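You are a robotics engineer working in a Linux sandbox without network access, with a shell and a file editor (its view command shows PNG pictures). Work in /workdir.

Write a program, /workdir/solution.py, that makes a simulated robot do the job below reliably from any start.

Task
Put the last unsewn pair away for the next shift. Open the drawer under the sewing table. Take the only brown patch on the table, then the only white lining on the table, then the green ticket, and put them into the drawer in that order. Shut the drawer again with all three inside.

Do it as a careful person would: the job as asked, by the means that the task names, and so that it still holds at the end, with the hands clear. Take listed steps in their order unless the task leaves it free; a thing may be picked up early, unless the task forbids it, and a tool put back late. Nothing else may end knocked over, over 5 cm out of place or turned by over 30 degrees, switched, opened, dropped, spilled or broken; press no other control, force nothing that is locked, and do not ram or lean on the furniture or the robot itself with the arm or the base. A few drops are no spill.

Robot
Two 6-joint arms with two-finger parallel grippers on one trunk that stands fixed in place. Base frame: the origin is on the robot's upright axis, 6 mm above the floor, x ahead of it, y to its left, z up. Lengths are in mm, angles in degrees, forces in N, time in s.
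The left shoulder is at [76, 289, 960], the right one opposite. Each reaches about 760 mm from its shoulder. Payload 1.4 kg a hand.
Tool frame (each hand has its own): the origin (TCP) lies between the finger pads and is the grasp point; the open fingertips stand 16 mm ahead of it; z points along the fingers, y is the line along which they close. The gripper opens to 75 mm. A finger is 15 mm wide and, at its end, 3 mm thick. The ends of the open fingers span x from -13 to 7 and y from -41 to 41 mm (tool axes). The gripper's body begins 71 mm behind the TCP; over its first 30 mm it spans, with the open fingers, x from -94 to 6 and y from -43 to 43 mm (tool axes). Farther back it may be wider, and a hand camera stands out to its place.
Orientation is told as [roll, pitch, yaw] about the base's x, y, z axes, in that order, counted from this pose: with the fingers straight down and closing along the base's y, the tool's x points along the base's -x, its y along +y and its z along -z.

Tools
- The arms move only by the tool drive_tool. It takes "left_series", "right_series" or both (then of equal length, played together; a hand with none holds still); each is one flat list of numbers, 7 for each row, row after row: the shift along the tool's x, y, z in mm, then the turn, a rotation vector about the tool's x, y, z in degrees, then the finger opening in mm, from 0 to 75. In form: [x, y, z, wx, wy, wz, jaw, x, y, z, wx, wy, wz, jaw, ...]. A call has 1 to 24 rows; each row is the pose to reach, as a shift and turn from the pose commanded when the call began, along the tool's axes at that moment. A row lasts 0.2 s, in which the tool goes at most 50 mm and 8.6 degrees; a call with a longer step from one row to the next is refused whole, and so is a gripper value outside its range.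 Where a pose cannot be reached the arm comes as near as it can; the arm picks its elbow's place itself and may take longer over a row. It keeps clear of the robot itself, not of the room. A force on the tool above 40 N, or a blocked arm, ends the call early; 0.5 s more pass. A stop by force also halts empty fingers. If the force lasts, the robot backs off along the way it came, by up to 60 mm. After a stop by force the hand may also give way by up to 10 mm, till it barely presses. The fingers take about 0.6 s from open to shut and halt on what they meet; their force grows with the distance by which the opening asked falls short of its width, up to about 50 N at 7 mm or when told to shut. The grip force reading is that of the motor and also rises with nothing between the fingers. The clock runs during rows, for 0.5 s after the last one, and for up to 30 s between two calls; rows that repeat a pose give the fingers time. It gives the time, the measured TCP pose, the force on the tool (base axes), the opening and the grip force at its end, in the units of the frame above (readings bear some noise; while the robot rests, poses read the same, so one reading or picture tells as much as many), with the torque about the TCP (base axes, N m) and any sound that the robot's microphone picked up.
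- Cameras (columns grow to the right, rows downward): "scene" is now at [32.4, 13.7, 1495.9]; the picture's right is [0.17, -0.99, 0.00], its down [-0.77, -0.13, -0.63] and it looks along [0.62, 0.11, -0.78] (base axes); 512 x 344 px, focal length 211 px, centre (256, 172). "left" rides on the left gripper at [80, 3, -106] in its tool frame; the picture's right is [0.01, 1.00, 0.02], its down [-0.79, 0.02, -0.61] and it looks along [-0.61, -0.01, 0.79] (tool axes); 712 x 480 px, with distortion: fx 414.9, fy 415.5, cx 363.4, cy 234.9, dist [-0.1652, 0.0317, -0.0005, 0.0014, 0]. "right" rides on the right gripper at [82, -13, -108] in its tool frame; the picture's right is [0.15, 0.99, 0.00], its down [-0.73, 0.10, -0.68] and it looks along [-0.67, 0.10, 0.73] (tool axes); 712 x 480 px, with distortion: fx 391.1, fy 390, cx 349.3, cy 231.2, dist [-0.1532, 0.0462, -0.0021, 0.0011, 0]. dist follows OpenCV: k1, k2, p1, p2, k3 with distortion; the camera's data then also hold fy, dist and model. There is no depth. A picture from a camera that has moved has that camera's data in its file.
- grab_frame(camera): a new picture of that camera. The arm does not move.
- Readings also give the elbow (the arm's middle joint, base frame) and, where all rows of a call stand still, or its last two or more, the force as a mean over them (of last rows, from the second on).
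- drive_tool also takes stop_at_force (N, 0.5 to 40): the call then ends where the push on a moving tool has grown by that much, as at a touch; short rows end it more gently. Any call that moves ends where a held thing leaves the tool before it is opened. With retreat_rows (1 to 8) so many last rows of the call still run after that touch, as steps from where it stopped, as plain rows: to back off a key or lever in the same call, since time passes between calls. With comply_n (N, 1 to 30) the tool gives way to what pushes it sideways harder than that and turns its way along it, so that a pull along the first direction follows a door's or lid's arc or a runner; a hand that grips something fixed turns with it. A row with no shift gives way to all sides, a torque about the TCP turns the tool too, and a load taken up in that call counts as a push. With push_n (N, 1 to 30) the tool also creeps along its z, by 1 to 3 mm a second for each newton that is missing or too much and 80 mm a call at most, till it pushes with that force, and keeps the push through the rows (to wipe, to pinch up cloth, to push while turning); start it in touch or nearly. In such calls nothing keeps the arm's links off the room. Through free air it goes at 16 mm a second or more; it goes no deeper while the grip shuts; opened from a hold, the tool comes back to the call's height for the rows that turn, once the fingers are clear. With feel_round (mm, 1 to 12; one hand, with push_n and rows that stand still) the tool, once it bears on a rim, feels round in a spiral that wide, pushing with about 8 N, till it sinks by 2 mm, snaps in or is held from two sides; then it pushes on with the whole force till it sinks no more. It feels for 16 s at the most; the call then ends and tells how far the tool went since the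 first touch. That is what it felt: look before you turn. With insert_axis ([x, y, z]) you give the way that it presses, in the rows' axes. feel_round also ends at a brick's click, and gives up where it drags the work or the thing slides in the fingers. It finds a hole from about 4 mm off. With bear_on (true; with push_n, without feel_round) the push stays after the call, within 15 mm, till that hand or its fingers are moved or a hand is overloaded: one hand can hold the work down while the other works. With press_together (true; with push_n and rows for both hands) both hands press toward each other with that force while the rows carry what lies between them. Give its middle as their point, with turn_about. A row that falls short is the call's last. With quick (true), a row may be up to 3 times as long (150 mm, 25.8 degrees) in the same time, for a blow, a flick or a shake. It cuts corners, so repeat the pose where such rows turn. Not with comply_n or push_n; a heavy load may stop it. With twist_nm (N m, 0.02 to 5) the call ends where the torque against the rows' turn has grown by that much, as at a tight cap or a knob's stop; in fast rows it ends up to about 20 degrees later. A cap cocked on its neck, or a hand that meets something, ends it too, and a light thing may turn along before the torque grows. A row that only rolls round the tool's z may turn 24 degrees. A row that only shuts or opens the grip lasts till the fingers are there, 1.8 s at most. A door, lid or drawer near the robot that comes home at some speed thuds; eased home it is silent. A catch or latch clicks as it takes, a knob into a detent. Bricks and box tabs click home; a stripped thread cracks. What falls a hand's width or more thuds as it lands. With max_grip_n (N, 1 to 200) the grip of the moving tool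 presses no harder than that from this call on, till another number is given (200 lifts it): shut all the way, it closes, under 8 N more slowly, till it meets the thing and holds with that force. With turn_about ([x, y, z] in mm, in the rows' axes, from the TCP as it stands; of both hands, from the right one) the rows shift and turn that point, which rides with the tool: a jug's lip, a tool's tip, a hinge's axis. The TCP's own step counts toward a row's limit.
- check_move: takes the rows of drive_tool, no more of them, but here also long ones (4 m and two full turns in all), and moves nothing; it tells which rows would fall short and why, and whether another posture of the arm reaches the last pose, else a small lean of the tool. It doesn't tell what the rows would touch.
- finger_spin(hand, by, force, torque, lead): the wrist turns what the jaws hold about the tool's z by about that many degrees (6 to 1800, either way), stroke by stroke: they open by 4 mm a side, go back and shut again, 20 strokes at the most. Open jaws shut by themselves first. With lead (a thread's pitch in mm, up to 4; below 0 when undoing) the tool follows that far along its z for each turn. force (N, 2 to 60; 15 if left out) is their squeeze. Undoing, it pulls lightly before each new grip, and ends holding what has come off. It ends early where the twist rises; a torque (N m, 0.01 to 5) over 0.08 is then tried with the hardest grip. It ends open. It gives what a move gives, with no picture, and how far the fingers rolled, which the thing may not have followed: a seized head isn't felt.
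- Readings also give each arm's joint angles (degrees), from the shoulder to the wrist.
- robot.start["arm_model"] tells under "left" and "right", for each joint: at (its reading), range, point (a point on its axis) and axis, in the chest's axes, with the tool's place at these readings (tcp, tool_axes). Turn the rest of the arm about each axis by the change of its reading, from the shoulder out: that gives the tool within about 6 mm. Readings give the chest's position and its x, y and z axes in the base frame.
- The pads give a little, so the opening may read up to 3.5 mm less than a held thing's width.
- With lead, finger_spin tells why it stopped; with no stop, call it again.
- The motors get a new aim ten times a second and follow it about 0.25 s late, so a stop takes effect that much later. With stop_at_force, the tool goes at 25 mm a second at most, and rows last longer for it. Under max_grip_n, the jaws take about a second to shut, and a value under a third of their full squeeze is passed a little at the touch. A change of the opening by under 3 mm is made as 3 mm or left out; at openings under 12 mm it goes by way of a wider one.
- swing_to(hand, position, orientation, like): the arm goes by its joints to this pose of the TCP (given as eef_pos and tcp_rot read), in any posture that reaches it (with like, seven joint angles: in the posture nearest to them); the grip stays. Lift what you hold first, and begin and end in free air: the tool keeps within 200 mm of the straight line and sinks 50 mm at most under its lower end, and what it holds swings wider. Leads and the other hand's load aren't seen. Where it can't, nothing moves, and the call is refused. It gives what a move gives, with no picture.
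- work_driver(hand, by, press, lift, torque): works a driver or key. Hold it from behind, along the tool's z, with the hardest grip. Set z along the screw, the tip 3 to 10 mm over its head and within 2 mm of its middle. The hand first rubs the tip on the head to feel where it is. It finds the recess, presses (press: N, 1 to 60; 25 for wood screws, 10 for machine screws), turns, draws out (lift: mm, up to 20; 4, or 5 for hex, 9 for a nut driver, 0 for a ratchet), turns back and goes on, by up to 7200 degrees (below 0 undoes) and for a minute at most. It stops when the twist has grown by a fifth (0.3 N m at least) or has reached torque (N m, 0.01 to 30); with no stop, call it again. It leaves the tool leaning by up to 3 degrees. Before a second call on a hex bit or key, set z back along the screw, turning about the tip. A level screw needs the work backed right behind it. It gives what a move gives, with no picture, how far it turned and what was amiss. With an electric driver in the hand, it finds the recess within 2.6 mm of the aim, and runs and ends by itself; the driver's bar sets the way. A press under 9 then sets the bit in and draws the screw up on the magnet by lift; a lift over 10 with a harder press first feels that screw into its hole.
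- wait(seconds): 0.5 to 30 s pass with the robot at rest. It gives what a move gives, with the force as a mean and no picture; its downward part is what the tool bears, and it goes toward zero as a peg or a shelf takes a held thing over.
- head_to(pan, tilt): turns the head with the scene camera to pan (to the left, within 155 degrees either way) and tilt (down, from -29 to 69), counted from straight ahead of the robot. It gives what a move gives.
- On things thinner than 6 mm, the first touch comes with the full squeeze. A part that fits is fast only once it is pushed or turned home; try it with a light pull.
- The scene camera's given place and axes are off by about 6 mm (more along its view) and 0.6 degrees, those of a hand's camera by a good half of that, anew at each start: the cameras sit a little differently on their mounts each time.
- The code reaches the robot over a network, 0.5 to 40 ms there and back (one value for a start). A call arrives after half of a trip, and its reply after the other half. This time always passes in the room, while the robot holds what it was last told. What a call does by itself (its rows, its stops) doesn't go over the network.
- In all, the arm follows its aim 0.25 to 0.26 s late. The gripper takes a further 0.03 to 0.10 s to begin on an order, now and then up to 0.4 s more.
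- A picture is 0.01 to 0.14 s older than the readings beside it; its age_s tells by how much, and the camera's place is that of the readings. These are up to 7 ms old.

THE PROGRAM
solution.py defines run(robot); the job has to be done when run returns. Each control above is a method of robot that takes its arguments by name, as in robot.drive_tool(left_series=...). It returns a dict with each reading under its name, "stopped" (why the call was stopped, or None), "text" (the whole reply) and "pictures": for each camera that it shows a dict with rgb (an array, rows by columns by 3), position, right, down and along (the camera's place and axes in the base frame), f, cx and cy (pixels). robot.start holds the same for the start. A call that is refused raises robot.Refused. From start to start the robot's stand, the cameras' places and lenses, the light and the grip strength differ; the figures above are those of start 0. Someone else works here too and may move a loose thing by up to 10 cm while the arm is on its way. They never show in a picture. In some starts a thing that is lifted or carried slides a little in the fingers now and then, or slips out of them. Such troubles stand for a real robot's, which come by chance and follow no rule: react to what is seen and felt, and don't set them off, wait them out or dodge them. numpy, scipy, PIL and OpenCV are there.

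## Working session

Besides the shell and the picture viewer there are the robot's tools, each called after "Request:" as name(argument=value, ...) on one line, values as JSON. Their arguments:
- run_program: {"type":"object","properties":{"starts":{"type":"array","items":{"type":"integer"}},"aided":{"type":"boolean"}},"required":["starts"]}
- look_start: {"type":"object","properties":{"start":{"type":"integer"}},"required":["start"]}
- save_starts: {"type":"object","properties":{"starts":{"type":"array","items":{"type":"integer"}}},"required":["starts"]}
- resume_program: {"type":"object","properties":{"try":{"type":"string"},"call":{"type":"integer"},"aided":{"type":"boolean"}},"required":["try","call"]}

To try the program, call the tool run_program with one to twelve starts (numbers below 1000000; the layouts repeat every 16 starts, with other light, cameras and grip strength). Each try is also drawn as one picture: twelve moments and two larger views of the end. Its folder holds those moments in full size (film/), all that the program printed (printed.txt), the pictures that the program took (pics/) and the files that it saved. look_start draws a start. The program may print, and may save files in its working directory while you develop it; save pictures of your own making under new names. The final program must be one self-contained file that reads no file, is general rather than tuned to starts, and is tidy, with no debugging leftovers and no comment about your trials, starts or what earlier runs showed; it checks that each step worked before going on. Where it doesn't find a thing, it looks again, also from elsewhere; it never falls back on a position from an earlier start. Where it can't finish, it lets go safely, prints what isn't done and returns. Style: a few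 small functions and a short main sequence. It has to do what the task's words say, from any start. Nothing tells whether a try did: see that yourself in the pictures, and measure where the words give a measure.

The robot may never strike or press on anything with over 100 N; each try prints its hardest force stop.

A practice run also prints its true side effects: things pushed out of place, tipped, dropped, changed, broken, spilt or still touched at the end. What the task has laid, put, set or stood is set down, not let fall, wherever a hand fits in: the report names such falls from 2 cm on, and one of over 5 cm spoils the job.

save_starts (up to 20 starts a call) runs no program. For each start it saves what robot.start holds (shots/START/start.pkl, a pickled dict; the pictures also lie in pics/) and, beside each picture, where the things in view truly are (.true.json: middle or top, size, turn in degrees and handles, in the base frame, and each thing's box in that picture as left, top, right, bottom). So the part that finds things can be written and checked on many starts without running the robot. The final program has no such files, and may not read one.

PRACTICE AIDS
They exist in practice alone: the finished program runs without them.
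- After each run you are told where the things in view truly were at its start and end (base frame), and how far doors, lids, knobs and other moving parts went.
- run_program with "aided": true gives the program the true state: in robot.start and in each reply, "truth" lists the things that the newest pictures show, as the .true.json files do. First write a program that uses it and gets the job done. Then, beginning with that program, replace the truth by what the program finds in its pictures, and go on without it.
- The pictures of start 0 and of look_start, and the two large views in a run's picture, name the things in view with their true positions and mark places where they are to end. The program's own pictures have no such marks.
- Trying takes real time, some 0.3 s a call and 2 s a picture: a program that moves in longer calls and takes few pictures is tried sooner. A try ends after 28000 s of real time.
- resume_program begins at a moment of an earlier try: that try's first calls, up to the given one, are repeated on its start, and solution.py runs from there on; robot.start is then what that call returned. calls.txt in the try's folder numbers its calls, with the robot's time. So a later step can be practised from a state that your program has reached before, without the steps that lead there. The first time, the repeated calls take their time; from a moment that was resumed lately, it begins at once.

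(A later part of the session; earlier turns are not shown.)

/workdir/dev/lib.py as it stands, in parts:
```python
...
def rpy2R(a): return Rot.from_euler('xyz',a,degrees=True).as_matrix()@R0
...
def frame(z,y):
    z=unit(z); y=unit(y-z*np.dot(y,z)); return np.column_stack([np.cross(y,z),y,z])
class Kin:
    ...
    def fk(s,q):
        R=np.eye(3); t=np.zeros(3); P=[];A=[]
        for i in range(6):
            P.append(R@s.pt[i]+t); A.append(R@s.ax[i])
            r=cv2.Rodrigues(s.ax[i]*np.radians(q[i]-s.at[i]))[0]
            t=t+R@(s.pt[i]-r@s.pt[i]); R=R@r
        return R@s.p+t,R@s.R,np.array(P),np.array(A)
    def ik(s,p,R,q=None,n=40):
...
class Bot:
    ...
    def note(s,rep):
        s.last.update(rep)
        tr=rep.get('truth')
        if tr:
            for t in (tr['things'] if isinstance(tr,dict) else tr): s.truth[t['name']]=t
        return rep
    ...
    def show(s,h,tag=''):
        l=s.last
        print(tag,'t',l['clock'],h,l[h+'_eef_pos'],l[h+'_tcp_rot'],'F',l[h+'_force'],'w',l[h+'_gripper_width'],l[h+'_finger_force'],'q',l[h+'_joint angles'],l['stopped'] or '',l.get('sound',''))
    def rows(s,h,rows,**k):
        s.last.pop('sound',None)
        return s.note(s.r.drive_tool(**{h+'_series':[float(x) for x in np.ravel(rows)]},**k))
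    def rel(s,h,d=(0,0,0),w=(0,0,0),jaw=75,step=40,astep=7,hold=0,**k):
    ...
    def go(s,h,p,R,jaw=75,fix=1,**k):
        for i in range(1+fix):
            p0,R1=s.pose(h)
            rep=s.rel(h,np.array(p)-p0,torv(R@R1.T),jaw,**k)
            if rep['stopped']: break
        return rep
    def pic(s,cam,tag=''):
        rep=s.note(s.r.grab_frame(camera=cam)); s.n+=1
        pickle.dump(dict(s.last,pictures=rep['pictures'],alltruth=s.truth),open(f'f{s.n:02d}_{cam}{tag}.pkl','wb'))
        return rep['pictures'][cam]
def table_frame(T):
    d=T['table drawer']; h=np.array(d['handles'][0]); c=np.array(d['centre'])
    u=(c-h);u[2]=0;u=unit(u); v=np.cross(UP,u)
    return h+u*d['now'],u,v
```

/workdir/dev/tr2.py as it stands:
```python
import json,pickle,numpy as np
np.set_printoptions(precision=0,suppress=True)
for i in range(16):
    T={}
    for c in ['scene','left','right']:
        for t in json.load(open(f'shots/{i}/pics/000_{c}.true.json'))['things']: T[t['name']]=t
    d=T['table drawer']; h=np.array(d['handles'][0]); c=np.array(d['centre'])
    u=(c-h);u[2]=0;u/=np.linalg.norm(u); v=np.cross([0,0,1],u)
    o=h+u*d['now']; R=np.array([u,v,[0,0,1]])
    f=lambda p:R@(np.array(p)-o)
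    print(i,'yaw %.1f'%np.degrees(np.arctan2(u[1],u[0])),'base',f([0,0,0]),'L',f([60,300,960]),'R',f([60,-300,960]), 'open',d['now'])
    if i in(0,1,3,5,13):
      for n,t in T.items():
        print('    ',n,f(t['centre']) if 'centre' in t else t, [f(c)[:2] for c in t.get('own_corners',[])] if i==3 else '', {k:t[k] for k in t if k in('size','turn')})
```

Request:
run_program(starts=[6], aided=true)

```text
start 6: the program ran to its end; ended at 23 s after 29 calls; force stops 0; side effects: none; picture: runs/003_start6/film.png
truly, at the start (base frame, mm): table drawer middle [556.0, 31.0, 672.0], slid to 36.3 (shut 0.0, open 230.0); brown patch middle [599.0, -95.0, 769.0], its own corners [[515.0, -71.0, 769.0], [591.0, -183.0, 769.0], [684.0, -119.0, 769.0], [608.0, -7.0, 769.0]], 100% lying open; white lining middle [398.0, 114.0, 769.0], its own corners [[314.0, 126.0, 769.0], [402.0, 29.0, 769.0], [482.0, 110.0, 769.0], [394.0, 199.0, 769.0]], 100% lying open; green bundle ticket middle [534.0, 54.0, 769.0], its own corners [[506.0, 76.0, 769.0], [510.0, 24.0, 769.0], [561.0, 32.0, 769.0], [557.0, 83.0, 769.0]], 100% lying open; silver bobbin middle [404.0, 21.0, 666.0], turned -45.0 degrees; silver bobbin middle [432.0, -7.0, 666.0], turned -15.0 degrees; grey tie strip middle [606.0, 65.0, 770.0], its own corners [[561.0, 28.0, 769.0], [574.0, 181.0, 769.0], [588.0, 181.0, 769.0], [566.0, 41.0, 769.0]], 100% lying open; silver bobbin middle [461.0, -35.0, 666.0], turned 15.0 degrees
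truly, at the end (base frame, mm): table drawer middle [556.0, 31.0, 672.0], slid to 36.3 (shut 0.0, open 230.0); brown patch middle [599.0, -95.0, 769.0], its own corners [[515.0, -71.0, 769.0], [591.0, -183.0, 769.0], [684.0, -119.0, 769.0], [608.0, -7.0, 769.0]], 100% lying open; white lining middle [396.0, 91.0, 769.0], its own corners [[312.0, 102.0, 769.0], [401.0, 6.0, 769.0], [480.0, 88.0, 769.0], [391.0, 176.0, 769.0]], 100% lying open; green bundle ticket middle [534.0, 54.0, 769.0], its own corners [[506.0, 76.0, 769.0], [510.0, 24.0, 769.0], [561.0, 32.0, 769.0], [557.0, 83.0, 769.0]], 100% lying open; gold bobbin middle [436.0, 53.0, 666.0], turned -45.0 degrees; silver bobbin middle [404.0, 21.0, 666.0], turned -45.0 degrees; gold bobbin middle [464.0, 25.0, 666.0], turned -25.0 degrees; silver bobbin middle [432.0, -7.0, 666.0], turned -15.0 degrees; grey tie strip middle [606.0, 65.0, 770.0], its own corners [[561.0, 28.0, 769.0], [574.0, 181.0, 769.0], [588.0, 181.0, 769.0], [566.0, 41.0, 769.0]], 100% lying open; gold bobbin middle [492.0, -4.0, 666.0], turned -5.0 degrees; silver bobbin middle [461.0, -35.0, 666.0], turned 15.0 degrees; white tailor chalk middle [531.0, -92.0, 664.0], turned -45.0 degrees; bobbin slide plate middle [772.0, -106.0, 769.0], slid to 0.0 (shut 0.0, open 50.0)
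truly, parts that move: table drawer slides from 0 (shut) to 230 (open) mm: 36.3 at the start, 36.3 to 36.3 on the way, 36.3 at the end; bobbin slide plate slides from 0 (shut) to 50 (open) mm: 0 at the start, 0 to 0 on the way, 0 at the end
les: [26.0, 44.4, 0.0, 88.3, 47.2, 90.2, 25.9]
left_elbow: [244.1, 210.0, 1148.2]
right_eef_pos: [232.8, -209.0, 1032.1]
right_tcp_rot: [0.4, 0.0, -9.6]
right_force: [-0.7, 0.2, -0.5]
right_mean force: [0.06, 0.5, -0.04]
right_torque: [0.01, 0.02, 0.01]
right_gripper_width: 75.0
right_finger_force: 0.0
right_joint angles: [20.9, -7.9, 0.0, 100.0, 87.7, 89.6, 30.5]
right_elbow: [45.0, -306.1, 1220.8]
left joints allow a turn about the tool's z of: [150.0, -90.0]
chest position: [-0.0, 0.1, 959.8]
chest axes: [[1.0, 0.0, 0.0001], [0.0, 1.0, 0.0], [-0.0001, 0.0, 1.0]]
head pan, tilt: [10.0, 39.9]
clock: 21.2
left_eef_pos: [397.7, 114.7, 784.6]
left_tcp_rot: [0.3, 0.2, 0.0]
left_force: [-0.1, 0.9, 8.2]
left_mean force: [-0.64, 0.02, 7.26]
left_torque: [0.08, -0.01, 0.0]
left_gripper_width: 0.0
left_finger_force: 40.4
left_joint angles: [26.0, 44.6, 0.0, 88.4, 47.3, 90.2, 25.9]
left_elbow: [244.9, 210.0, 1147.8]
right_eef_pos: [232.8, -209.0, 1032.1]
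right_tcp_rot: [0.4, 0.0, -9.6]
right_force: [-0.6, -0.4, 0.1]
right_mean force: [-0.05, 0.04, 0.04]
right_torque: [-0.01, 0.0, -0.01]
right_gripper_width: 75.0
right_finger_force: 0.0
right_joint angles: [20.9, -7.9, 0.0, 100.0, 87.7, 89.6, 30.5]
right_elbow: [45.0, -306.1, 1220.8]
left joints allow a turn about the tool's z of: [150.0, -90.0]
chest position: [-0.1, 0.1, 959.8]
chest axes: [[1.0, 0.0, 0.0001], [0.0, 1.0, 0.0], [-0.0001, 0.0, 1.0]]
head pan, tilt: [10.0, 39.9]
clock: 22.9
left_eef_pos: [396.3, 117.6, 858.3]
left_tcp_rot: [1.0, 1.6, 0.0]
left_force: [-5.7, 2.4, -1.7]
left_torque: [-0.07, -0.05, 0.03]
left_gripper_width: 0.0
left_finger_force: 39.8
left_joint angles: [25.7, 39.2, 0.0, 80.2, 62.5, 90.2, 25.7]
left_elbow: [228.0, 219.1, 1164.9]
right_eef_pos: [232.8, -209.0, 1032.1]
right_tcp_rot: [0.4, 0.0, -9.6]
right_force: [0.1, 0.3, 1.1]
right_torque: [0.03, 0.0, -0.03]
right_gripper_width: 75.0
right_finger_force: 0.0
right_joint angles: [20.9, -7.9, 0.0, 100.0, 87.7, 89.6, 30.5]
right_elbow: [45.0, -306.1, 1220.8]
left joints allow a turn about the tool's z of: [150.0, -90.0]
chest position: [-0.0, 0.1, 959.8]
chest axes: [[1.0, 0.0, 0.0], [0.0, 1.0, 0.0], [0.0, 0.0, 1.0]]
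head pan, tilt: [10.0, 39.9]
{'name': 'white lining', 'centre': [396.0, 91.0, 769.0], 'corners': [[391.0, 176.0, 769.0], [312.0, 102.0, 769.0], [401.0, 6.0, 769.0], [481.0, 80.0, 769.0]], 'top_z': 769.0, 'own_corners': [[312.0, 102.0, 769.0], [401.0, 6.0, 769.0], [480.0, 88.0, 769.0], [391.0, 176.0, 769.0]], 'lies_open': 1.0}
```

```bash
cd /workdir; ls runs/003_start6 runs/003_start6/*/; cat runs/003_start6/calls.txt | cut -c1-200; grep -v '^right_\|^chest\|^head\|elbow\|torque' runs/003_start6/printed.txt | cut -c1-900 | head -90
```

```text
runs/003_start6:
calls.txt
f01_scene.pkl
f02_scene.pkl
f03_left.pkl
f04_left.pkl
f05_left.pkl
f06_left.pkl
f07_scene.pkl
f08_left.pkl
f09_left.pkl
f10_left.pkl
f11_scene.pkl
film
film.png
pics
printed.txt
solution.py

runs/003_start6/film/:
00_0s.png
01_5s.png
02_5s.png
03_5s.png
04_6s.png
05_12s.png
06_12s.png
07_14s.png
08_21s.png
09_23s.png
10_23s.png
11_23s.png

runs/003_start6/pics/:
000_left.json
000_left.png
000_right.json
000_right.png
000_scene.json
000_scene.png
007_scene.json
007_scene.png
009_scene.json
009_scene.png
012_left.json
012_left.png
015_left.json
015_left.png
019_left.json
019_left.png
021_left.json
021_left.png
022_scene.json
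022_scene.png
025_left.json
025_left.png
029_left.json
029_left.png
031_left.json
031_left.png
032_scene.json
032_scene.png
1 1.2 s drive_tool
2 2.1 s drive_tool
3 3.1 s drive_tool
4 4.2 s drive_tool
5 5.3 s head_to
6 5.3 s grab_frame
7 6.5 s head_to
8 6.5 s grab_frame
9 8.4 s drive_tool
10 9.1 s drive_tool
11 9.1 s grab_frame
12 10.2 s drive_tool
13 11.0 s drive_tool
14 11.0 s grab_frame
15 11.9 s drive_tool
16 12.7 s drive_tool
17 12.7 s grab_frame
18 13.8 s drive_tool
19 13.8 s grab_frame
20 13.9 s grab_frame
21 13.9 s check_move
22 16.1 s drive_tool
23 16.1 s grab_frame
24 17.9 s drive_tool
25 21.2 s drive_tool
26 21.2 s grab_frame
27 22.9 s drive_tool
28 22.9 s grab_frame
29 22.9 s grab_frame
<class 'list'> ['Refused', 'start']
clock: 1.2
left_eef_pos: [298.2, 225.7, 1030.1]
left_tcp_rot: [-0.3, 0.7, -0.2]
left_force: [-1.7, 0.8, -3.0]
left_gripper_width: 75.0
left_finger_force: 0.1
left_joint angles: [14.6, 5.8, 0.0, 87.2, 87.7, 89.6, 14.3]
left hand out of reach, approached as far as the arm can: row 3 (row 3: joint 4 at its end (1 is at the shoulder); short by 17.0 mm and 0.0 degrees)
left joints allow a turn about the tool's z of: [140.0, -110.0]
 t 2.1 left [280.6, 268.9, 1036.3] [-0.5, -0.6, 6.7] F [2.7, -0.3, 2.2] w 75.0 0.1 q [5.4, -0.8, 0.0, 92.5, 87.7, 89.7, 12.1]  
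 t 3.1 left [258.2, 311.4, 1034.3] [-0.5, -0.3, 12.7] F [-0.4, 1.2, -0.1] w 75.0 0.1 q [-5.3, -5.7, 0.0, 97.5, 87.8, 89.6, 7.3]  
 t 4.2 right [233.0, -209.1, 1032.3] [0.5, -0.1, -9.6] F [4.2, 2.6, 2.1] w 75.0 0.0 q [20.9, -7.9, 0.0, 100.0, 87.6, 89.6, 30.4]  
clock: 5.3
left_eef_pos: [258.3, 311.5, 1034.3]
left_tcp_rot: [-0.5, -0.4, 12.7]
left_force: [1.7, 0.3, 0.3]
left_gripper_width: 75.0
left_finger_force: 0.0
left_joint angles: [-5.4, -5.7, 0.0, 97.5, 87.8, 89.6, 7.4]
 t 8.4 left [391.6, 123.0, 995.3] [-0.7, -1.2, 0.6] F [1.2, 0.4, 0.3] w 75.0 0.0 q [25.1, 32.7, 0.0, 58.6, 87.2, 89.9, 25.7]  
 t 9.1 left [392.7, 120.0, 990.1] [-0.5, -0.7, 0.5] F [0.1, 1.4, -0.2] w 75.0 0.1 q [25.5, 33.8, 0.0, 58.2, 87.1, 89.9, 26.0]  
[398. 114. 989.]
 t 10.2 left [394.9, 114.4, 891.2] [-0.1, 0.1, 0.1] F [-8.2, 3.4, -1.4] w 75.0 0.1 q [26.0, 35.6, 0.0, 78.0, 66.5, 89.9, 26.1]  
 t 11.0 left [396.3, 114.2, 886.5] [0.2, 0.6, 0.0] F [-2.3, 1.2, -0.6] w 75.0 0.1 q [26.0, 36.7, 0.0, 77.4, 66.5, 89.9, 26.0]  
[398. 114. 889.]
 t 11.9 left [401.5, 112.5, 832.4] [-0.1, -0.8, -0.1] F [1.4, 0.1, 1.6] w 75.0 0.1 q [26.1, 40.0, 0.0, 84.5, 54.8, 90.3, 26.0]  
 t 12.7 left [397.0, 115.1, 826.1] [0.3, 0.3, -0.1] F [-6.8, 2.6, 1.4] w 75.0 0.1 q [25.9, 40.5, 0.0, 85.3, 54.6, 90.1, 25.9]  
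[398. 114. 829.]
 t 13.8 left [397.8, 114.6, 825.8] [0.3, 0.1, -0.1] F [0.9, -0.9, 1.4] w 0.0 36.5 q [26.0, 40.5, 0.0, 85.3, 54.4, 90.2, 25.9]  
{'stopped': None, 'text': 'left hand would fall short: row 1 (row 1: joint 4 at its end (1 is at the shoulder); short by 293.0 mm and 0.0 degrees; no clear posture reaches the last pose from here)', 'left hand would fall short': 'row 1 (row 1: joint 4 at its end (1 is at the shoulder); short by 293.0 mm and 0.0 degrees; no clear posture reaches the last pose from here)', 'truth': [{'name': 'table drawer', 'centre': [556.0, 31.0, 672.0], 'handles': [[429.0, -95.0, 686.0]], 'moves': 'slides', 'axis': [-0.71, -0.71, 0.0], 'now': 36.3, 'shut_open': [0.0, 230.0]}, {'name': 'brown patch', 'centre': [599.0, -95.0, 769.0], 'corners': [[600.0, -6.0, 769.0], [515.0, -71.0, 769.0], [591.0, -183.0, 769.0], [684.0, -119.0, 769.0]], 'top_z': 769.0, 'own_corners': [[515.0, -71.0, 769.0], [591.0, -183.0, 769.0], [684.0, -119.0, 769.0], [608.0, -7.0, 769.0]], 'lies_open': 1.0}, {'name': 'white lining', '
clock: 16.1
left_eef_pos: [395.8, 115.6, 792.7]
left_tcp_rot: [0.5, 0.6, -0.1]
left_force: [0.6, -0.2, -1.6]
left_gripper_width: 49.7
left_finger_force: 0.1
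left_joint angles: [26.0, 43.8, 0.0, 87.9, 49.1, 90.2, 25.9]
left joints allow a turn about the tool's z of: [150.0, -90.0]
stopped in row 9 (left hand): the force on the tool changed by as much as was asked; the commanded pose now lies on the row's line, as far along as the tool got
clock: 17.9
left_eef_pos: [399.0, 114.4, 785.8]
left_tcp_rot: [0.2, -0.1, 0.0]
left_force: [-0.4, -0.8, 3.4]
left_mean force: [-0.61, -0.01, 2.64]
left_gripper_width: 49.7
left_finger_force: 0.0
left_joint angles: [26.0, 44.4, 0.0, 88.3, 47.2, 90.2, 25.9]
left joints allow a turn about the tool's z of: [150.0, -90.0]
clock: 21.2
left_eef_pos: [397.7, 114.7, 784.6]
left_tcp_rot: [0.3, 0.2, 0.0]
left_force: [-0.1, 0.9, 8.2]
left_mean force: [-0.64, 0.02, 7.26]
left_gripper_width: 0.0
left_finger_force: 40.4
left_joint angles: [26.0, 44.6, 0.0, 88.4, 47.3, 90.2, 25.9]
left joints allow a turn about the tool's z of: [150.0, -90.0]
clock: 22.9
left_eef_pos: [396.3, 117.6, 858.3]
left_tcp_rot: [1.0, 1.6, 0.0]
left_force: [-5.7, 2.4, -1.7]
left_gripper_width: 0.0
left_finger_force: 39.8
left_joint angles: [25.7, 39.2, 0.0, 80.2, 62.5, 90.2, 25.7]
left joints allow a turn about the tool's z of: [150.0, -90.0]
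{'name': 'white lining', 'centre': [396.0, 91.0, 769.0], 'corners': [[391.0, 176.0, 769.0], [312.0, 102.0, 769.0], [401.0, 6.0, 769.0], [481.0, 80.0, 769.0]], 'top_z': 769.0, 'own_corners': [[312.0, 102.0, 769.0], [401.0, 6.0, 769.0], [480.0, 88.0, 769.0], [391.0, 176.0, 769.0]], 'lies_open': 1.0}
```

View /workdir/runs/003_start6/film.png

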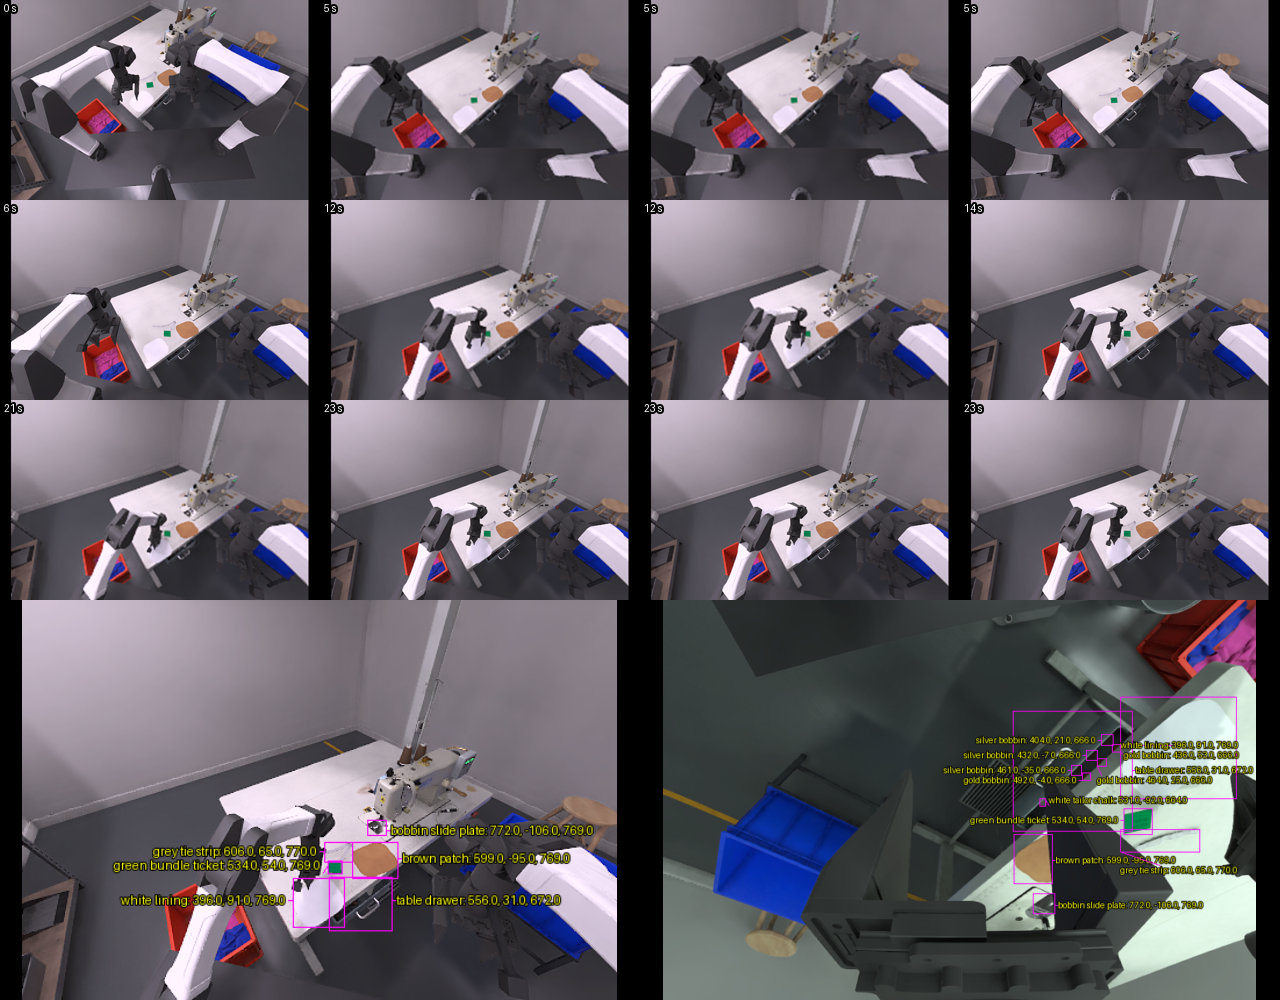

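```bash
cd /workdir; cat > dev/m.py <<'E'
import sys,cv2,numpy as np,glob,os
# usage: m.py out cols width files...
out,cols,w=sys.argv[1],int(sys.argv[2]),int(sys.argv[3]); ims=[]
for f in sys.argv[4:]:
    im=cv2.imread(f); im=cv2.resize(im,(w,int(w*480/712)),interpolation=cv2.INTER_AREA if im.shape[1]>w else cv2.INTER_CUBIC)
    p=f.split('/'); cv2.putText(im,(p[1].split('_')[-1]+' ' if len(p)>2 else '')+os.path.basename(f)[:-4],(4,16),0,0.5,(0,255,255),1); ims.append(im)
while len(ims)%cols: ims.append(ims[0]*0)
cv2.imwrite(out,np.vstack([np.hstack(ims[i:i+cols]) for i in range(0,len(ims),cols)]))
E
python3 dev/m.py dev/o.png 3 520 $(ls runs/003_start6/pics/*.png | grep -v '000_\|022_\|032_')
```

```text
(no output)
```

View /workdir/dev/o.png

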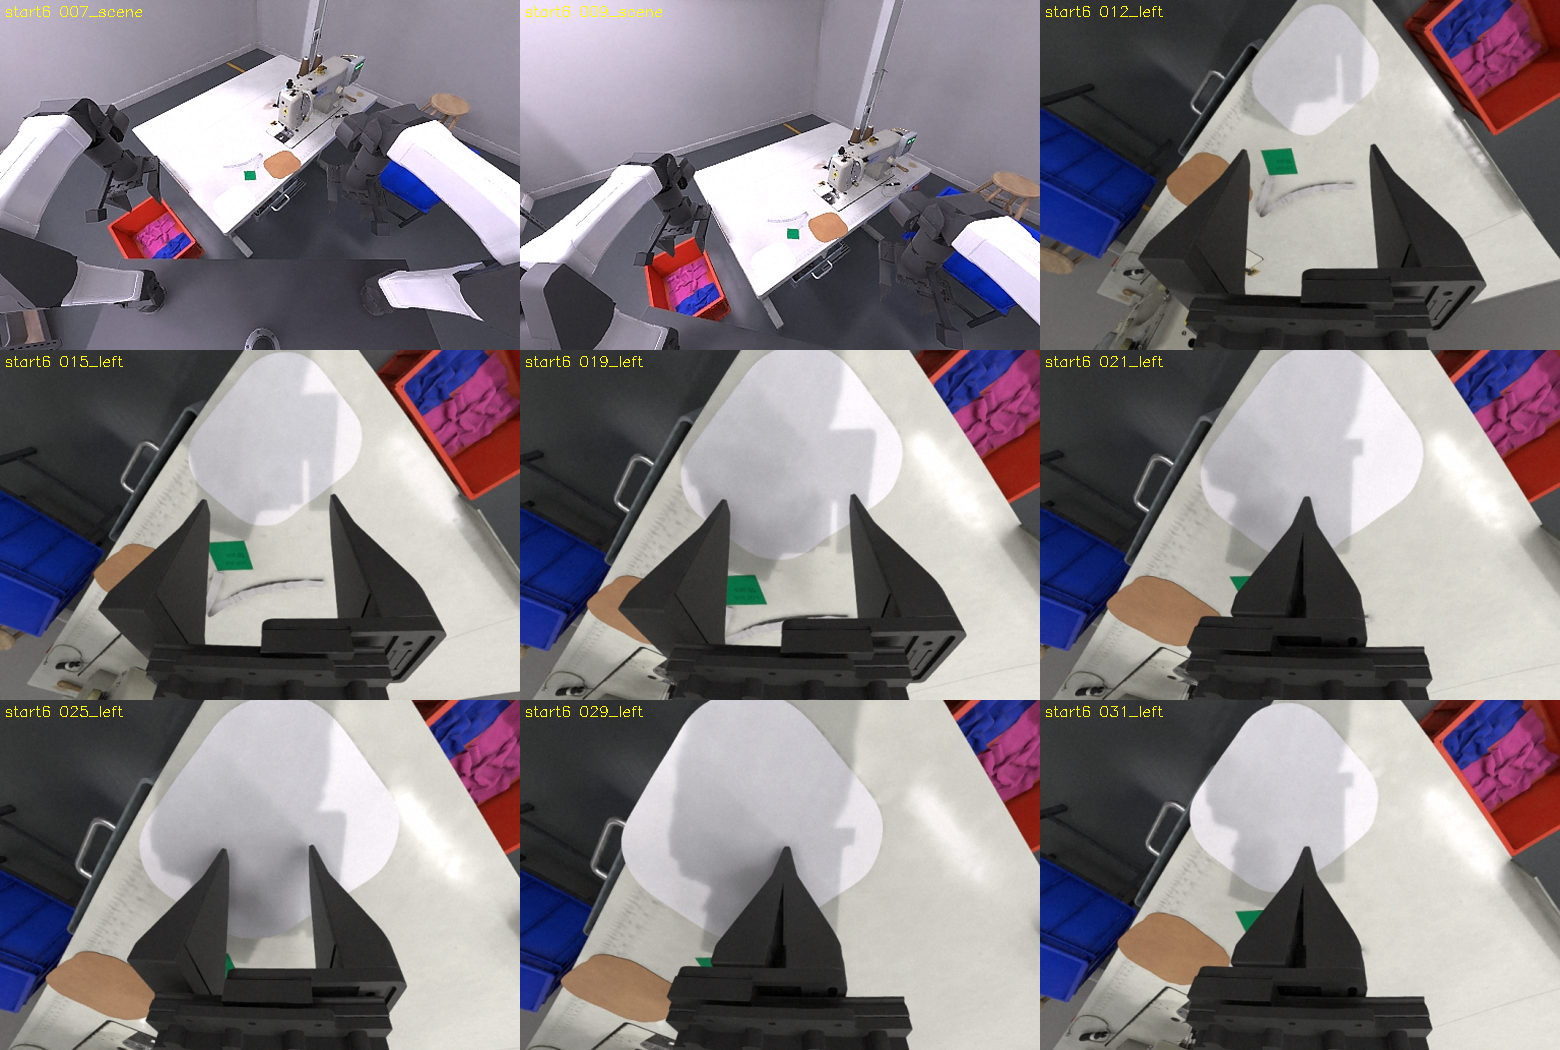

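```bash
cd /workdir; cat > dev/e2.py <<'E'
def run(robot):
    b=Bot(robot)
    o,u,v=table_frame(b.truth)
    b.note(robot.swing_to(hand='right',position=[200,-420,950],orientation=[0,0,-30])); b.show('right')
    b.note(robot.head_to(pan=0,tilt=55))
    h='left'
    for name,jaw,F,roll in [('white lining',50,12,0),('white lining',30,12,0),('white lining',50,5,3),('white lining',50,5,-3),('white lining',30,8,6),('white lining',30,20,-3),('white lining',20,12,0)]:
        b.pic('scene')
        L=np.array(b.truth[name]['centre']); R=rpy2R([roll,0,0]); L[2]=o[2]+82
        b.go(h,L+UP*40,R,jaw=jaw)
        b.go(h,L+UP*15,R,jaw=jaw,step=10,fix=0)
        b.rel(h,jaw=jaw,hold=5,push_n=F); b.show(h,'push'); print(b.last[h+'_torque'])
        b.rows(h,[[0]*6+[jaw*(1-i/5)] for i in range(1,6)]+[[0]*7]*2,push_n=F); b.show(h,'shut'); b.pic(h)
        b.go(h,L+UP*100,R,jaw=0,step=20); b.show(h,'up'); b.pic(h)
        t=b.truth[name]
        print('==',jaw,F,roll,np.array(t['centre'])-L,t['top_z'],t['lies_open'],t['own_corners'])
        b.go(h,L+UP*30,R,jaw=0,step=20); b.rel(h,jaw=50,hold=2); b.go(h,L+UP*100,R,jaw=50,fix=0)
        t=b.truth[name];print('   after',np.array(t['centre'])-L,t['top_z'],t['lies_open'])
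E
cat dev/lib.py dev/e2.py > solution.py
```

```text
(no output)
```

Request:
run_program(starts=[6], aided=true)

```text
start 6: the program ran to its end; ended at 107 s after 100 calls; force stops 0; side effects: none; picture: runs/004_start6/film.png
truly, at the start (base frame, mm): table drawer middle [556.0, 31.0, 672.0], slid to 36.3 (shut 0.0, open 230.0); brown patch middle [599.0, -95.0, 769.0], its own corners [[515.0, -71.0, 769.0], [591.0, -183.0, 769.0], [684.0, -119.0, 769.0], [608.0, -7.0, 769.0]], 100% lying open; white lining middle [398.0, 114.0, 769.0], its own corners [[314.0, 126.0, 769.0], [402.0, 29.0, 769.0], [482.0, 110.0, 769.0], [394.0, 199.0, 769.0]], 100% lying open; green bundle ticket middle [534.0, 54.0, 769.0], its own corners [[506.0, 76.0, 769.0], [510.0, 24.0, 769.0], [561.0, 32.0, 769.0], [557.0, 83.0, 769.0]], 100% lying open; silver bobbin middle [404.0, 21.0, 666.0], turned -45.0 degrees; silver bobbin middle [432.0, -7.0, 666.0], turned -15.0 degrees; grey tie strip middle [606.0, 65.0, 770.0], its own corners [[561.0, 28.0, 769.0], [574.0, 181.0, 769.0], [588.0, 181.0, 769.0], [566.0, 41.0, 769.0]], 100% lying open; silver bobbin middle [461.0, -35.0, 666.0], turned 15.0 degrees
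truly, at the end (base frame, mm): table drawer middle [556.0, 31.0, 672.0], slid to 36.3 (shut 0.0, open 230.0); brown patch middle [599.0, -95.0, 769.0], its own corners [[515.0, -71.0, 769.0], [591.0, -183.0, 769.0], [684.0, -119.0, 769.0], [608.0, -7.0, 769.0]], 100% lying open; white lining middle [391.0, 68.0, 769.0], its own corners [[308.0, 82.0, 768.0], [395.0, -14.0, 768.0], [475.0, 65.0, 769.0], [389.0, 148.0, 769.0]], 100% lying open; grey tie strip middle [606.0, 65.0, 770.0], its own corners [[561.0, 28.0, 769.0], [574.0, 181.0, 769.0], [588.0, 181.0, 769.0], [566.0, 41.0, 769.0]], 100% lying open; blue tailor chalk middle [576.0, -45.0, 664.0], turned -5.0 degrees; bobbin slide plate middle [772.0, -106.0, 769.0], slid to 0.0 (shut 0.0, open 50.0)
truly, parts that move: table drawer slides from 0 (shut) to 230 (open) mm: 36.3 at the start, 36.3 to 36.3 on the way, 36.3 at the end; bobbin slide plate slides from 0 (shut) to 50 (open) mm: 0 at the start, 0 to 0 on the way, 0 at the end
43.1, 0.0, 71.4, 67.1, 93.0, 31.1]  
== 50 5 3 [-1. 23.  1.] 769.0 1.0 [[313.0, 107.0, 769.0], [409.0, 17.0, 769.0], [482.0, 104.0, 769.0], [388.0, 184.0, 769.0]]
   after [-1. 23.  1.] 769.0 1.0
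push t 55.1 left [401.6, 98.7, 787.2] [-3.7, -1.0, 0.0] F [0.2, -1.2, 4.6] w 50.4 0.1 q [26.5, 44.0, 0.0, 88.7, 44.7, 87.2, 26.5]  
[0.19, 0.03, 0.01]
shut t 57.2 left [401.7, 98.4, 784.9] [-4.0, -1.1, 0.0] F [-2.1, 1.6, 5.8] w 0.0 35.9 q [26.4, 44.1, 0.0, 89.1, 44.1, 86.9, 26.5]  
up t 59.6 left [398.3, 101.0, 868.1] [-3.0, 0.0, 0.0] F [-2.7, 2.0, -2.2] w 0.0 36.0 q [26.4, 37.4, 0.0, 80.4, 60.8, 87.3, 26.4]  
== 50 5 -3 [ -4. -24.   1.] 769.0 1.0 [[310.0, 89.0, 769.0], [399.0, -8.0, 768.0], [478.0, 73.0, 769.0], [391.0, 160.0, 769.0]]
   after [ -4. -24.   1.] 769.0 1.0
push t 68.6 left [396.7, 75.7, 786.5] [5.8, -0.5, 0.1] F [-2.0, 1.4, 7.7] w 29.9 0.0 q [32.4, 50.1, 0.0, 77.7, 54.9, 95.1, 32.6]  
[-0.08, 0.01, 0.03]
shut t 70.5 left [397.5, 72.7, 784.9] [4.9, -0.6, 0.0] F [0.3, -0.6, 10.9] w 0.0 40.0 q [32.4, 50.3, 0.0, 77.7, 54.1, 94.4, 32.6]  
up t 72.9 left [396.4, 78.2, 866.9] [6.5, 0.0, 0.0] F [-2.2, 1.6, -2.9] w 0.0 40.1 q [32.3, 44.8, 0.0, 68.5, 70.3, 95.5, 32.5]  
== 30 8 6 [-1. 14.  1.] 769.0 1.0 [[309.0, 103.0, 769.0], [398.0, 6.0, 769.0], [477.0, 87.0, 769.0], [390.0, 174.0, 769.0]]
   after [-1. 14.  1.] 769.0 1.0
push t 82.5 left [396.0, 86.6, 785.2] [-4.1, -1.6, -0.1] F [-3.6, 3.4, 13.4] w 29.9 0.0 q [28.3, 43.7, 0.0, 89.7, 43.3, 87.2, 28.2]  
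[0.26, 0.06, 0.05]
shut t 85.0 left [398.7, 82.7, 782.8] [-5.3, -1.1, 0.2] F [-2.8, 4.1, 17.8] w 0.0 35.9 q [28.0, 44.8, 0.0, 88.5, 43.2, 85.9, 28.3]  
up t 87.6 left [393.4, 91.4, 867.0] [-2.2, 0.2, 0.0] F [4.0, -3.5, -2.4] w 0.0 35.7 q [28.2, 38.0, 0.0, 79.7, 61.4, 88.0, 28.2]  
== 30 20 -3 [  0. -17.   1.] 769.0 1.0 [[308.0, 84.0, 768.0], [400.0, -10.0, 768.0], [477.0, 74.0, 769.0], [387.0, 157.0, 769.0]]
   after [  0. -17.   1.] 769.0 1.0
push t 97.1 left [391.3, 74.9, 784.4] [0.4, 0.6, -0.1] F [-1.8, 1.7, 11.3] w 19.8 0.1 q [31.0, 47.7, 0.0, 82.7, 50.3, 90.0, 30.9]  
[0.13, 0.13, 0.08]
shut t 100.0 left [391.4, 72.4, 784.2] [-0.2, 0.6, -0.2] F [-1.4, 1.0, 14.5] w 0.0 40.4 q [31.0, 47.8, 0.0, 82.8, 49.9, 89.5, 30.9]  
up t 102.4 left [395.2, 72.9, 867.9] [0.3, -0.5, 0.1] F [8.5, -4.9, -0.5] w 0.0 39.9 q [31.1, 41.1, 0.0, 74.2, 64.4, 90.6, 31.2]  
== 20 12 0 [-2. -6.  1.] 770.0 1.0 [[308.0, 82.0, 768.0], [395.0, -14.0, 768.0], [475.0, 65.0, 769.0], [389.0, 148.0, 769.0]]
   after [-2. -6.  1.] 770.0 1.0
```

Request:
save_starts(starts=[16,17,19,23,28,29,32,39,44,45,1007,1015])

```text
shots/16: start.pkl, pics/000_scene.true.json, pics/000_right.true.json, pics/000_left.true.json
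shots/17: start.pkl, pics/000_scene.true.json, pics/000_right.true.json, pics/000_left.true.json
shots/19: start.pkl, pics/000_scene.true.json, pics/000_right.true.json, pics/000_left.true.json
shots/23: start.pkl, pics/000_scene.true.json, pics/000_right.true.json, pics/000_left.true.json
shots/28: start.pkl, pics/000_scene.true.json, pics/000_right.true.json, pics/000_left.true.json
shots/29: start.pkl, pics/000_scene.true.json, pics/000_right.true.json, pics/000_left.true.json
shots/32: start.pkl, pics/000_scene.true.json, pics/000_right.true.json, pics/000_left.true.json
shots/39: start.pkl, pics/000_scene.true.json, pics/000_right.true.json, pics/000_left.true.json
shots/44: start.pkl, pics/000_scene.true.json, pics/000_right.true.json, pics/000_left.true.json
shots/45: start.pkl, pics/000_scene.true.json, pics/000_right.true.json, pics/000_left.true.json
shots/1007: start.pkl, pics/000_scene.true.json, pics/000_right.true.json, pics/000_left.true.json
shots/1015: start.pkl, pics/000_scene.true.json, pics/000_right.true.json, pics/000_left.true.json
```

```bash
cd /workdir; head -20 runs/004_start6/printed.txt | cut -c1-130; sed -i 's/for i in range(16):/for i in [0,16,32,1,17,3,19,7,23,39,1015,12,28,44,13,29,45,15,1007]:/; s/if i in(0,1,3,5,13):/print("      ",[f(T[n]["centre"]) for n in ("brown patch","white lining","green bundle ticket") if n in T])\n    if 0:/' dev/tr2.py; python3 dev/tr2.py | paste - - | sed 's/array//g' | cut -c1-200;  python3 dev/m.py dev/o.png 4 400 $(ls runs/004_start6/pics/*left.png | grep -v '000_' | head -8)
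```

```text
 t 1.6 right [200.5, -421.0, 950.1] [-0.2, 0.3, -29.9] F [3.5, -2.1, 2.0] w 75.0 0.0 q [-38.5, -8.8, 0.0, 119.5, 69.5, 90.2, -8.6]
push t 8.0 left [404.4, 112.8, 784.9] [-0.3, -0.7, 0.1] F [-1.5, -0.4, 10.2] w 49.9 0.2 q [25.7, 45.0, 0.0, 87.4, 46.8, 90.1, 25.9
[0.29, 0.06, -0.02]
shut t 11.1 left [404.4, 113.4, 783.8] [-0.4, -0.6, 0.1] F [-2.4, 1.3, 14.1] w 0.0 36.5 q [25.6, 45.1, 0.0, 87.5, 46.6, 89.9, 25.7
up t 13.6 left [398.0, 114.8, 866.9] [0.2, -0.1, -0.1] F [5.7, -2.0, -1.3] w 0.0 36.5 q [26.0, 37.4, 0.0, 80.6, 62.0, 90.3, 25.9] 
== 50 12 0 [  2. -20.   1.] 769.0 1.0 [[315.0, 101.0, 769.0], [409.0, 9.0, 769.0], [484.0, 95.0, 769.0], [391.0, 177.0, 769.0]]
   after [  2. -20.   1.] 769.0 1.0
push t 22.3 left [400.0, 94.6, 784.7] [0.0, 0.1, 0.1] F [-0.1, 0.3, 9.8] w 29.9 0.2 q [28.1, 46.6, 0.0, 84.6, 48.8, 89.9, 28.2]  
[0.17, 0.04, 0.03]
shut t 25.2 left [400.2, 93.4, 783.6] [-0.6, 0.2, 0.2] F [-3.3, 1.8, 13.9] w 0.0 36.7 q [28.0, 46.7, 0.0, 84.7, 48.5, 89.3, 28.2] 
up t 27.9 left [401.5, 93.0, 869.4] [0.2, -0.2, 0.1] F [8.3, -4.0, -0.9] w 0.0 37.0 q [28.3, 40.2, 0.0, 75.5, 64.2, 90.3, 28.4]  
== 30 12 0 [ -1. -16.   1.] 769.0 1.0 [[314.0, 84.0, 769.0], [410.0, -6.0, 769.0], [483.0, 81.0, 769.0], [389.0, 161.0, 769.0]]
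   after [ -1. -16.   1.] 769.0 1.0
push t 36.8 left [399.0, 76.7, 786.5] [2.9, 0.0, -0.1] F [1.1, -0.8, 5.6] w 50.1 0.1 q [31.2, 49.4, 0.0, 79.0, 53.1, 92.4, 31.1]  
[-0.16, -0.01, 0.02]
shut t 43.7 left [400.3, 73.9, 785.1] [2.2, -0.3, 0.3] F [0.0, -1.9, 7.6] w 0.5 1.3 q [31.2, 49.5, 0.0, 79.1, 52.3, 92.1, 31.5]  
up t 46.1 left [398.4, 79.4, 865.6] [3.4, -0.2, -0.1] F [0.8, 0.6, -2.6] w 0.2 0.0 q [31.1, 43.1, 0.0, 71.4, 67.1, 93.0, 31.1]  
== 50 5 3 [-1. 23.  1.] 769.0 1.0 [[313.0, 107.0, 769.0], [409.0, 17.0, 769.0], [482.0, 104.0, 769.0], [388.0, 184.0, 769.0]]
   after [-1. 23.  1.] 769.0 1.0
push t 55.1 left [401.6, 98.7, 787.2] [-3.7, -1.0, 0.0] F [0.2, -1.2, 4.6] w 50.4 0.1 q [26.5, 44.0, 0.0, 88.7, 44.7, 87.2, 26.5] 
0 yaw 3.8 base [-539.  140. -673.] L [-459.  436.  287.] R [-499. -163.  287.] open 0.0	       [([  84., -120.,   82.]), ([ 91., 170.,  82.]), ([143.,  31.,  82.])]
16 yaw 3.8 base [-539.  140. -673.] L [-459.  436.  287.] R [-499. -163.  287.] open 0.0	       [([  84., -120.,   82.]), ([ 91., 170.,  82.]), ([143.,  31.,  82.])]
32 yaw 3.8 base [-539.  140. -673.] L [-459.  436.  287.] R [-499. -163.  287.] open 0.0	       [([  84., -120.,   82.]), ([ 91., 170.,  82.]), ([143.,  31.,  82.])]
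1 yaw 44.8 base [-270.  341. -670.] L [-16. 511. 290.] R [-439.   85.  290.] open 38.8	       [([  85., -120.,   82.]), ([ 91., 170.,  82.]), ([144.,  32.,  82.])]
17 yaw 44.8 base [-270.  341. -670.] L [-16. 511. 290.] R [-439.   85.  290.] open 38.8	       [([  85., -120.,   82.]), ([ 91., 170.,  82.]), ([144.,  32.,  82.])]
3 yaw -40.5 base [-373. -221. -686.] L [-522.   47.  274.] R [-133. -410.  274.] open 33.2	       [([  85., -120.,   82.]), ([ 90., 170.,  82.]), ([144.,  31.,  82.])]
19 yaw -40.5 base [-373. -221. -686.] L [-522.   47.  274.] R [-133. -410.  274.] open 33.2	       [([  85., -120.,   82.]), ([ 90., 170.,  82.]), ([144.,  31.,  82.])]
7 yaw 45.5 base [-313.  509. -687.] L [-57. 676. 273.] R [-484.  256.  273.] open 0.0	       [([  85., -121.,   83.]), ([ 90., 170.,  82.]), ([143.,  31.,  82.])]
23 yaw 45.5 base [-313.  509. -687.] L [-57. 676. 273.] R [-484.  256.  273.] open 0.0	       [([  85., -121.,   83.]), ([ 90., 170.,  82.]), ([143.,  31.,  82.])]
39 yaw 45.5 base [-313.  509. -687.] L [-57. 676. 273.] R [-484.  256.  273.] open 0.0	       [([  85., -121.,   83.]), ([ 90., 170.,  82.]), ([143.,  31.,  82.])]
1015 yaw 45.5 base [-313.  509. -687.] L [-57. 676. 273.] R [-484.  256.  273.] open 0.0	       [([  85., -121.,   83.]), ([ 90., 170.,  82.]), ([143.,  31.,  82.])]
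12 yaw 88.4 base [-310.  395. -673.] L [ -9. 344. 287.] R [-608.  327.  287.] open 0.0	       [([  84., -120.,   82.]), ([ 89., 170.,  82.]), ([143.,  32.,  82.])]
28 yaw 88.4 base [-310.  395. -673.] L [ -9. 344. 287.] R [-608.  327.  287.] open 0.0	       [([  84., -120.,   82.]), ([ 89., 170.,  82.]), ([143.,  32.,  82.])]
44 yaw 88.4 base [-310.  395. -673.] L [ -9. 344. 287.] R [-608.  327.  287.] open 0.0	       [([  84., -120.,   82.]), ([ 89., 170.,  82.]), ([143.,  32.,  82.])]
13 yaw -42.3 base [-351. -319. -682.] L [-509.  -57.  278.] R [-105. -501.  278.] open 25.3	       [([  85., -120.,   82.]), ([ 90., 170.,  82.]), ([143.,  32.,  82.])]
29 yaw -42.3 base [-351. -319. -682.] L [-509.  -57.  278.] R [-105. -501.  278.] open 25.3	       [([  85., -120.,   82.]), ([ 90., 170.,  82.]), ([143.,  32.,  82.])]
45 yaw -42.3 base [-351. -319. -682.] L [-509.  -57.  278.] R [-105. -501.  278.] open 25.3	       [([  85., -120.,   82.]), ([ 90., 170.,  82.]), ([144.,  31.,  82.])]
15 yaw -2.2 base [-484.  133. -677.] L [-435.  435.  283.] R [-412. -165.  283.] open 41.0	       [([  85., -120.,   83.]), ([ 90., 170.,  82.]), ([144.,  31.,  82.])]
1007 yaw -2.2 base [-484.  133. -677.] L [-435.  435.  283.] R [-412. -165.  283.] open 41.0	       [([  85., -120.,   83.]), ([ 90., 170.,  82.]), ([144.,  31.,  82.])]
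```

View /workdir/dev/o.png

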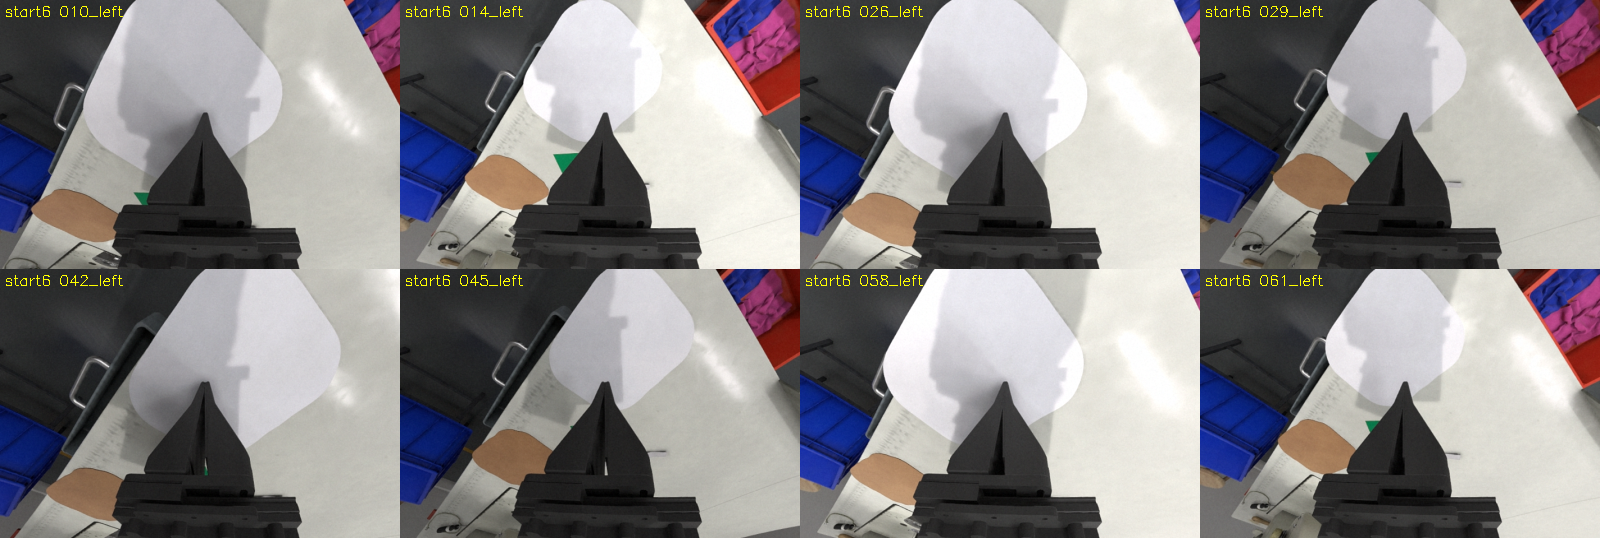

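```bash
cd /workdir; cat > dev/feas.py <<'E'
import sys,json; sys.path.insert(0,'dev')
from lib import *
def truth(i):
    T={}
    for c in ['scene','left','right']:
        for t in json.load(open(f'shots/{i}/pics/000_{c}.true.json'))['things']: T[t['name']]=t
    return T
if __name__=='__main__':
  s=pickle.load(open(f'shots/0/start.pkl','rb'))
  for h in('left','right'):
    k=Kin(s,h); p,R,P,A=k.fk([0,0,90,0,90,0]); print(p,R,P,np.round(A,2),sep='\n')
  for i in [0,2,3,7,8,9,11,12,13,14]:
    s=pickle.load(open(f'shots/{i}/start.pkl','rb')); o,u,v=table_frame(truth(i))
    for h in('left','right'):
        k=Kin(s,h)
        def ok(p,R):
            q,e,m=k.ik(p,R); return e<1 and m>4
        def pose(dip,az,sg):
            a=u*np.cos(np.radians(az))+v*np.sin(np.radians(az)); z=a*np.cos(np.radians(dip))-UP*np.sin(np.radians(dip))
            return frame(z,sg*(UP+a))
        out=[]
        for pull in(0,100,200):
            out.append(''.join('.+-#'[ok(o-u*pull,pose(d,0,1))+2*ok(o-u*pull,pose(d,0,-1))] for d in range(0,91,15)))
        out.append('| edge')
        for vv in(-100,30,150):
            for d in(5,25):
                out.append(''.join('.+-#'[ok(o+v*vv+UP*85,pose(d,az,1))+2*ok(o+v*vv+UP*85,pose(d,az,-1))] for az in range(-60,61,30)))
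            out.append('/')
        print(i,h[0],*out)
E
python3 dev/feas.py
```

```text
[ 565.3  300.  1239.9]
[[ 0. -0.  1.]
 [ 0.  1.  0.]
 [-1.  0.  0.]]
[[  59.9  299.9  919. ]
 [  79.9  299.9  959.9]
 [  79.9  299.8 1223.9]
 [ 324.9  299.9 1283.9]
 [ 398.9  299.9 1323.4]
 [ 434.2  300.  1283.9]]
[[ 0.  0. -1.]
 [-0.  1.  0.]
 [-0.  1.  0.]
 [-0.  1.  0.]
 [-0. -0.  1.]
 [-1. -0. -0.]]
[ 565.2 -300.1 1239.9]
[[ 0. -0.  1.]
 [ 0.  1.  0.]
 [-1.  0.  0.]]
[[  59.9 -300.1  919. ]
 [  79.9 -300.   959.9]
 [  79.9 -300.1 1223.9]
 [ 324.9 -300.1 1283.9]
 [ 398.9 -300.1 1323.5]
 [ 434.2 -300.  1283.9]]
[[ 0.  0.  1.]
 [-0.  1.  0.]
 [-0.  1. -0.]
 [-0.  1. -0.]
 [ 0. -0. -1.]
 [ 1.  0.  0.]]
0 l --..... .++++.. ++++++. | edge ##-.. ##... / ###.. ##+.. / -.+#. ###+. /
0 r .-####+ ..##### ..----# | edge .-..# -###+ / .#-.+ .-##+ / .#### ..### /
2 l ....... ....... ....... | edge -.... -.... / ##... #+... / .+... #+... /
2 r .#####- .+##### ..+++++ | edge ####. ###.. / -..#. -##+. / #..++ -###+ /
3 l .+##### ..+#### ...#### | edge -..#. -##+. / --.++ -###+ / .-..# .-##+ /
3 r .------ ..----- ...---- | edge ..-.. ..--. / ...-. ..--# / ...#- ...-# /
7 l ....... ....... ....... | edge ..... ..... / #-... #.... / +#... #+... /
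7 r .###++- .+#++++ .++++++ | edge ###.. ###.. / -.+#. ###+. / -..+. -##++ /
8 l +#++++. .++++++ .++++++ | edge ###.. ##+.. / ..+.. ##++. / ...+. ###+. /
8 r .-#---- .------ .------ | edge .-... --#++ / .--.. .-### / ..#-+ ..-## /
9 l ....... ....... ....... | edge #-... #.... / .+... #+... / ..... +++.. /
9 r ..+#### ...#### ...+### | edge ...+. ###+. / -.... --+++ / ....+ ---++ /
11 l ....... ....... ....... | edge #-... #.... / .+... #+... / ..... +++.. /
11 r ..+#### ...+### ...+### | edge ...+. ###+. / -.... --+++ / ....+ ---++ /
12 l ..+++++ ...++++ ....+++ | edge .+... #+... / ..... +++.. / .+... +++#- /
12 r .---... ###+... +#++++. | edge +-... +-... / ###.. ###.. / ###+. -##+. /
13 l ..##### ..-#### ...-### | edge -..++ -###+ / .-..# --##+ / .#-.+ .-### /
13 r ....... ....... ....... | edge ..... ..--- / ...#- ...-# / ...+# ....# /
14 l -#+.... +++++.. .++++++ | edge ##-.. ##... / -+#.. ##+.. / ..+.. ###+. /
14 r ..##### ..-#### ..----- | edge ....+ ---++ / .-... .-### / .--.. .-### /
```

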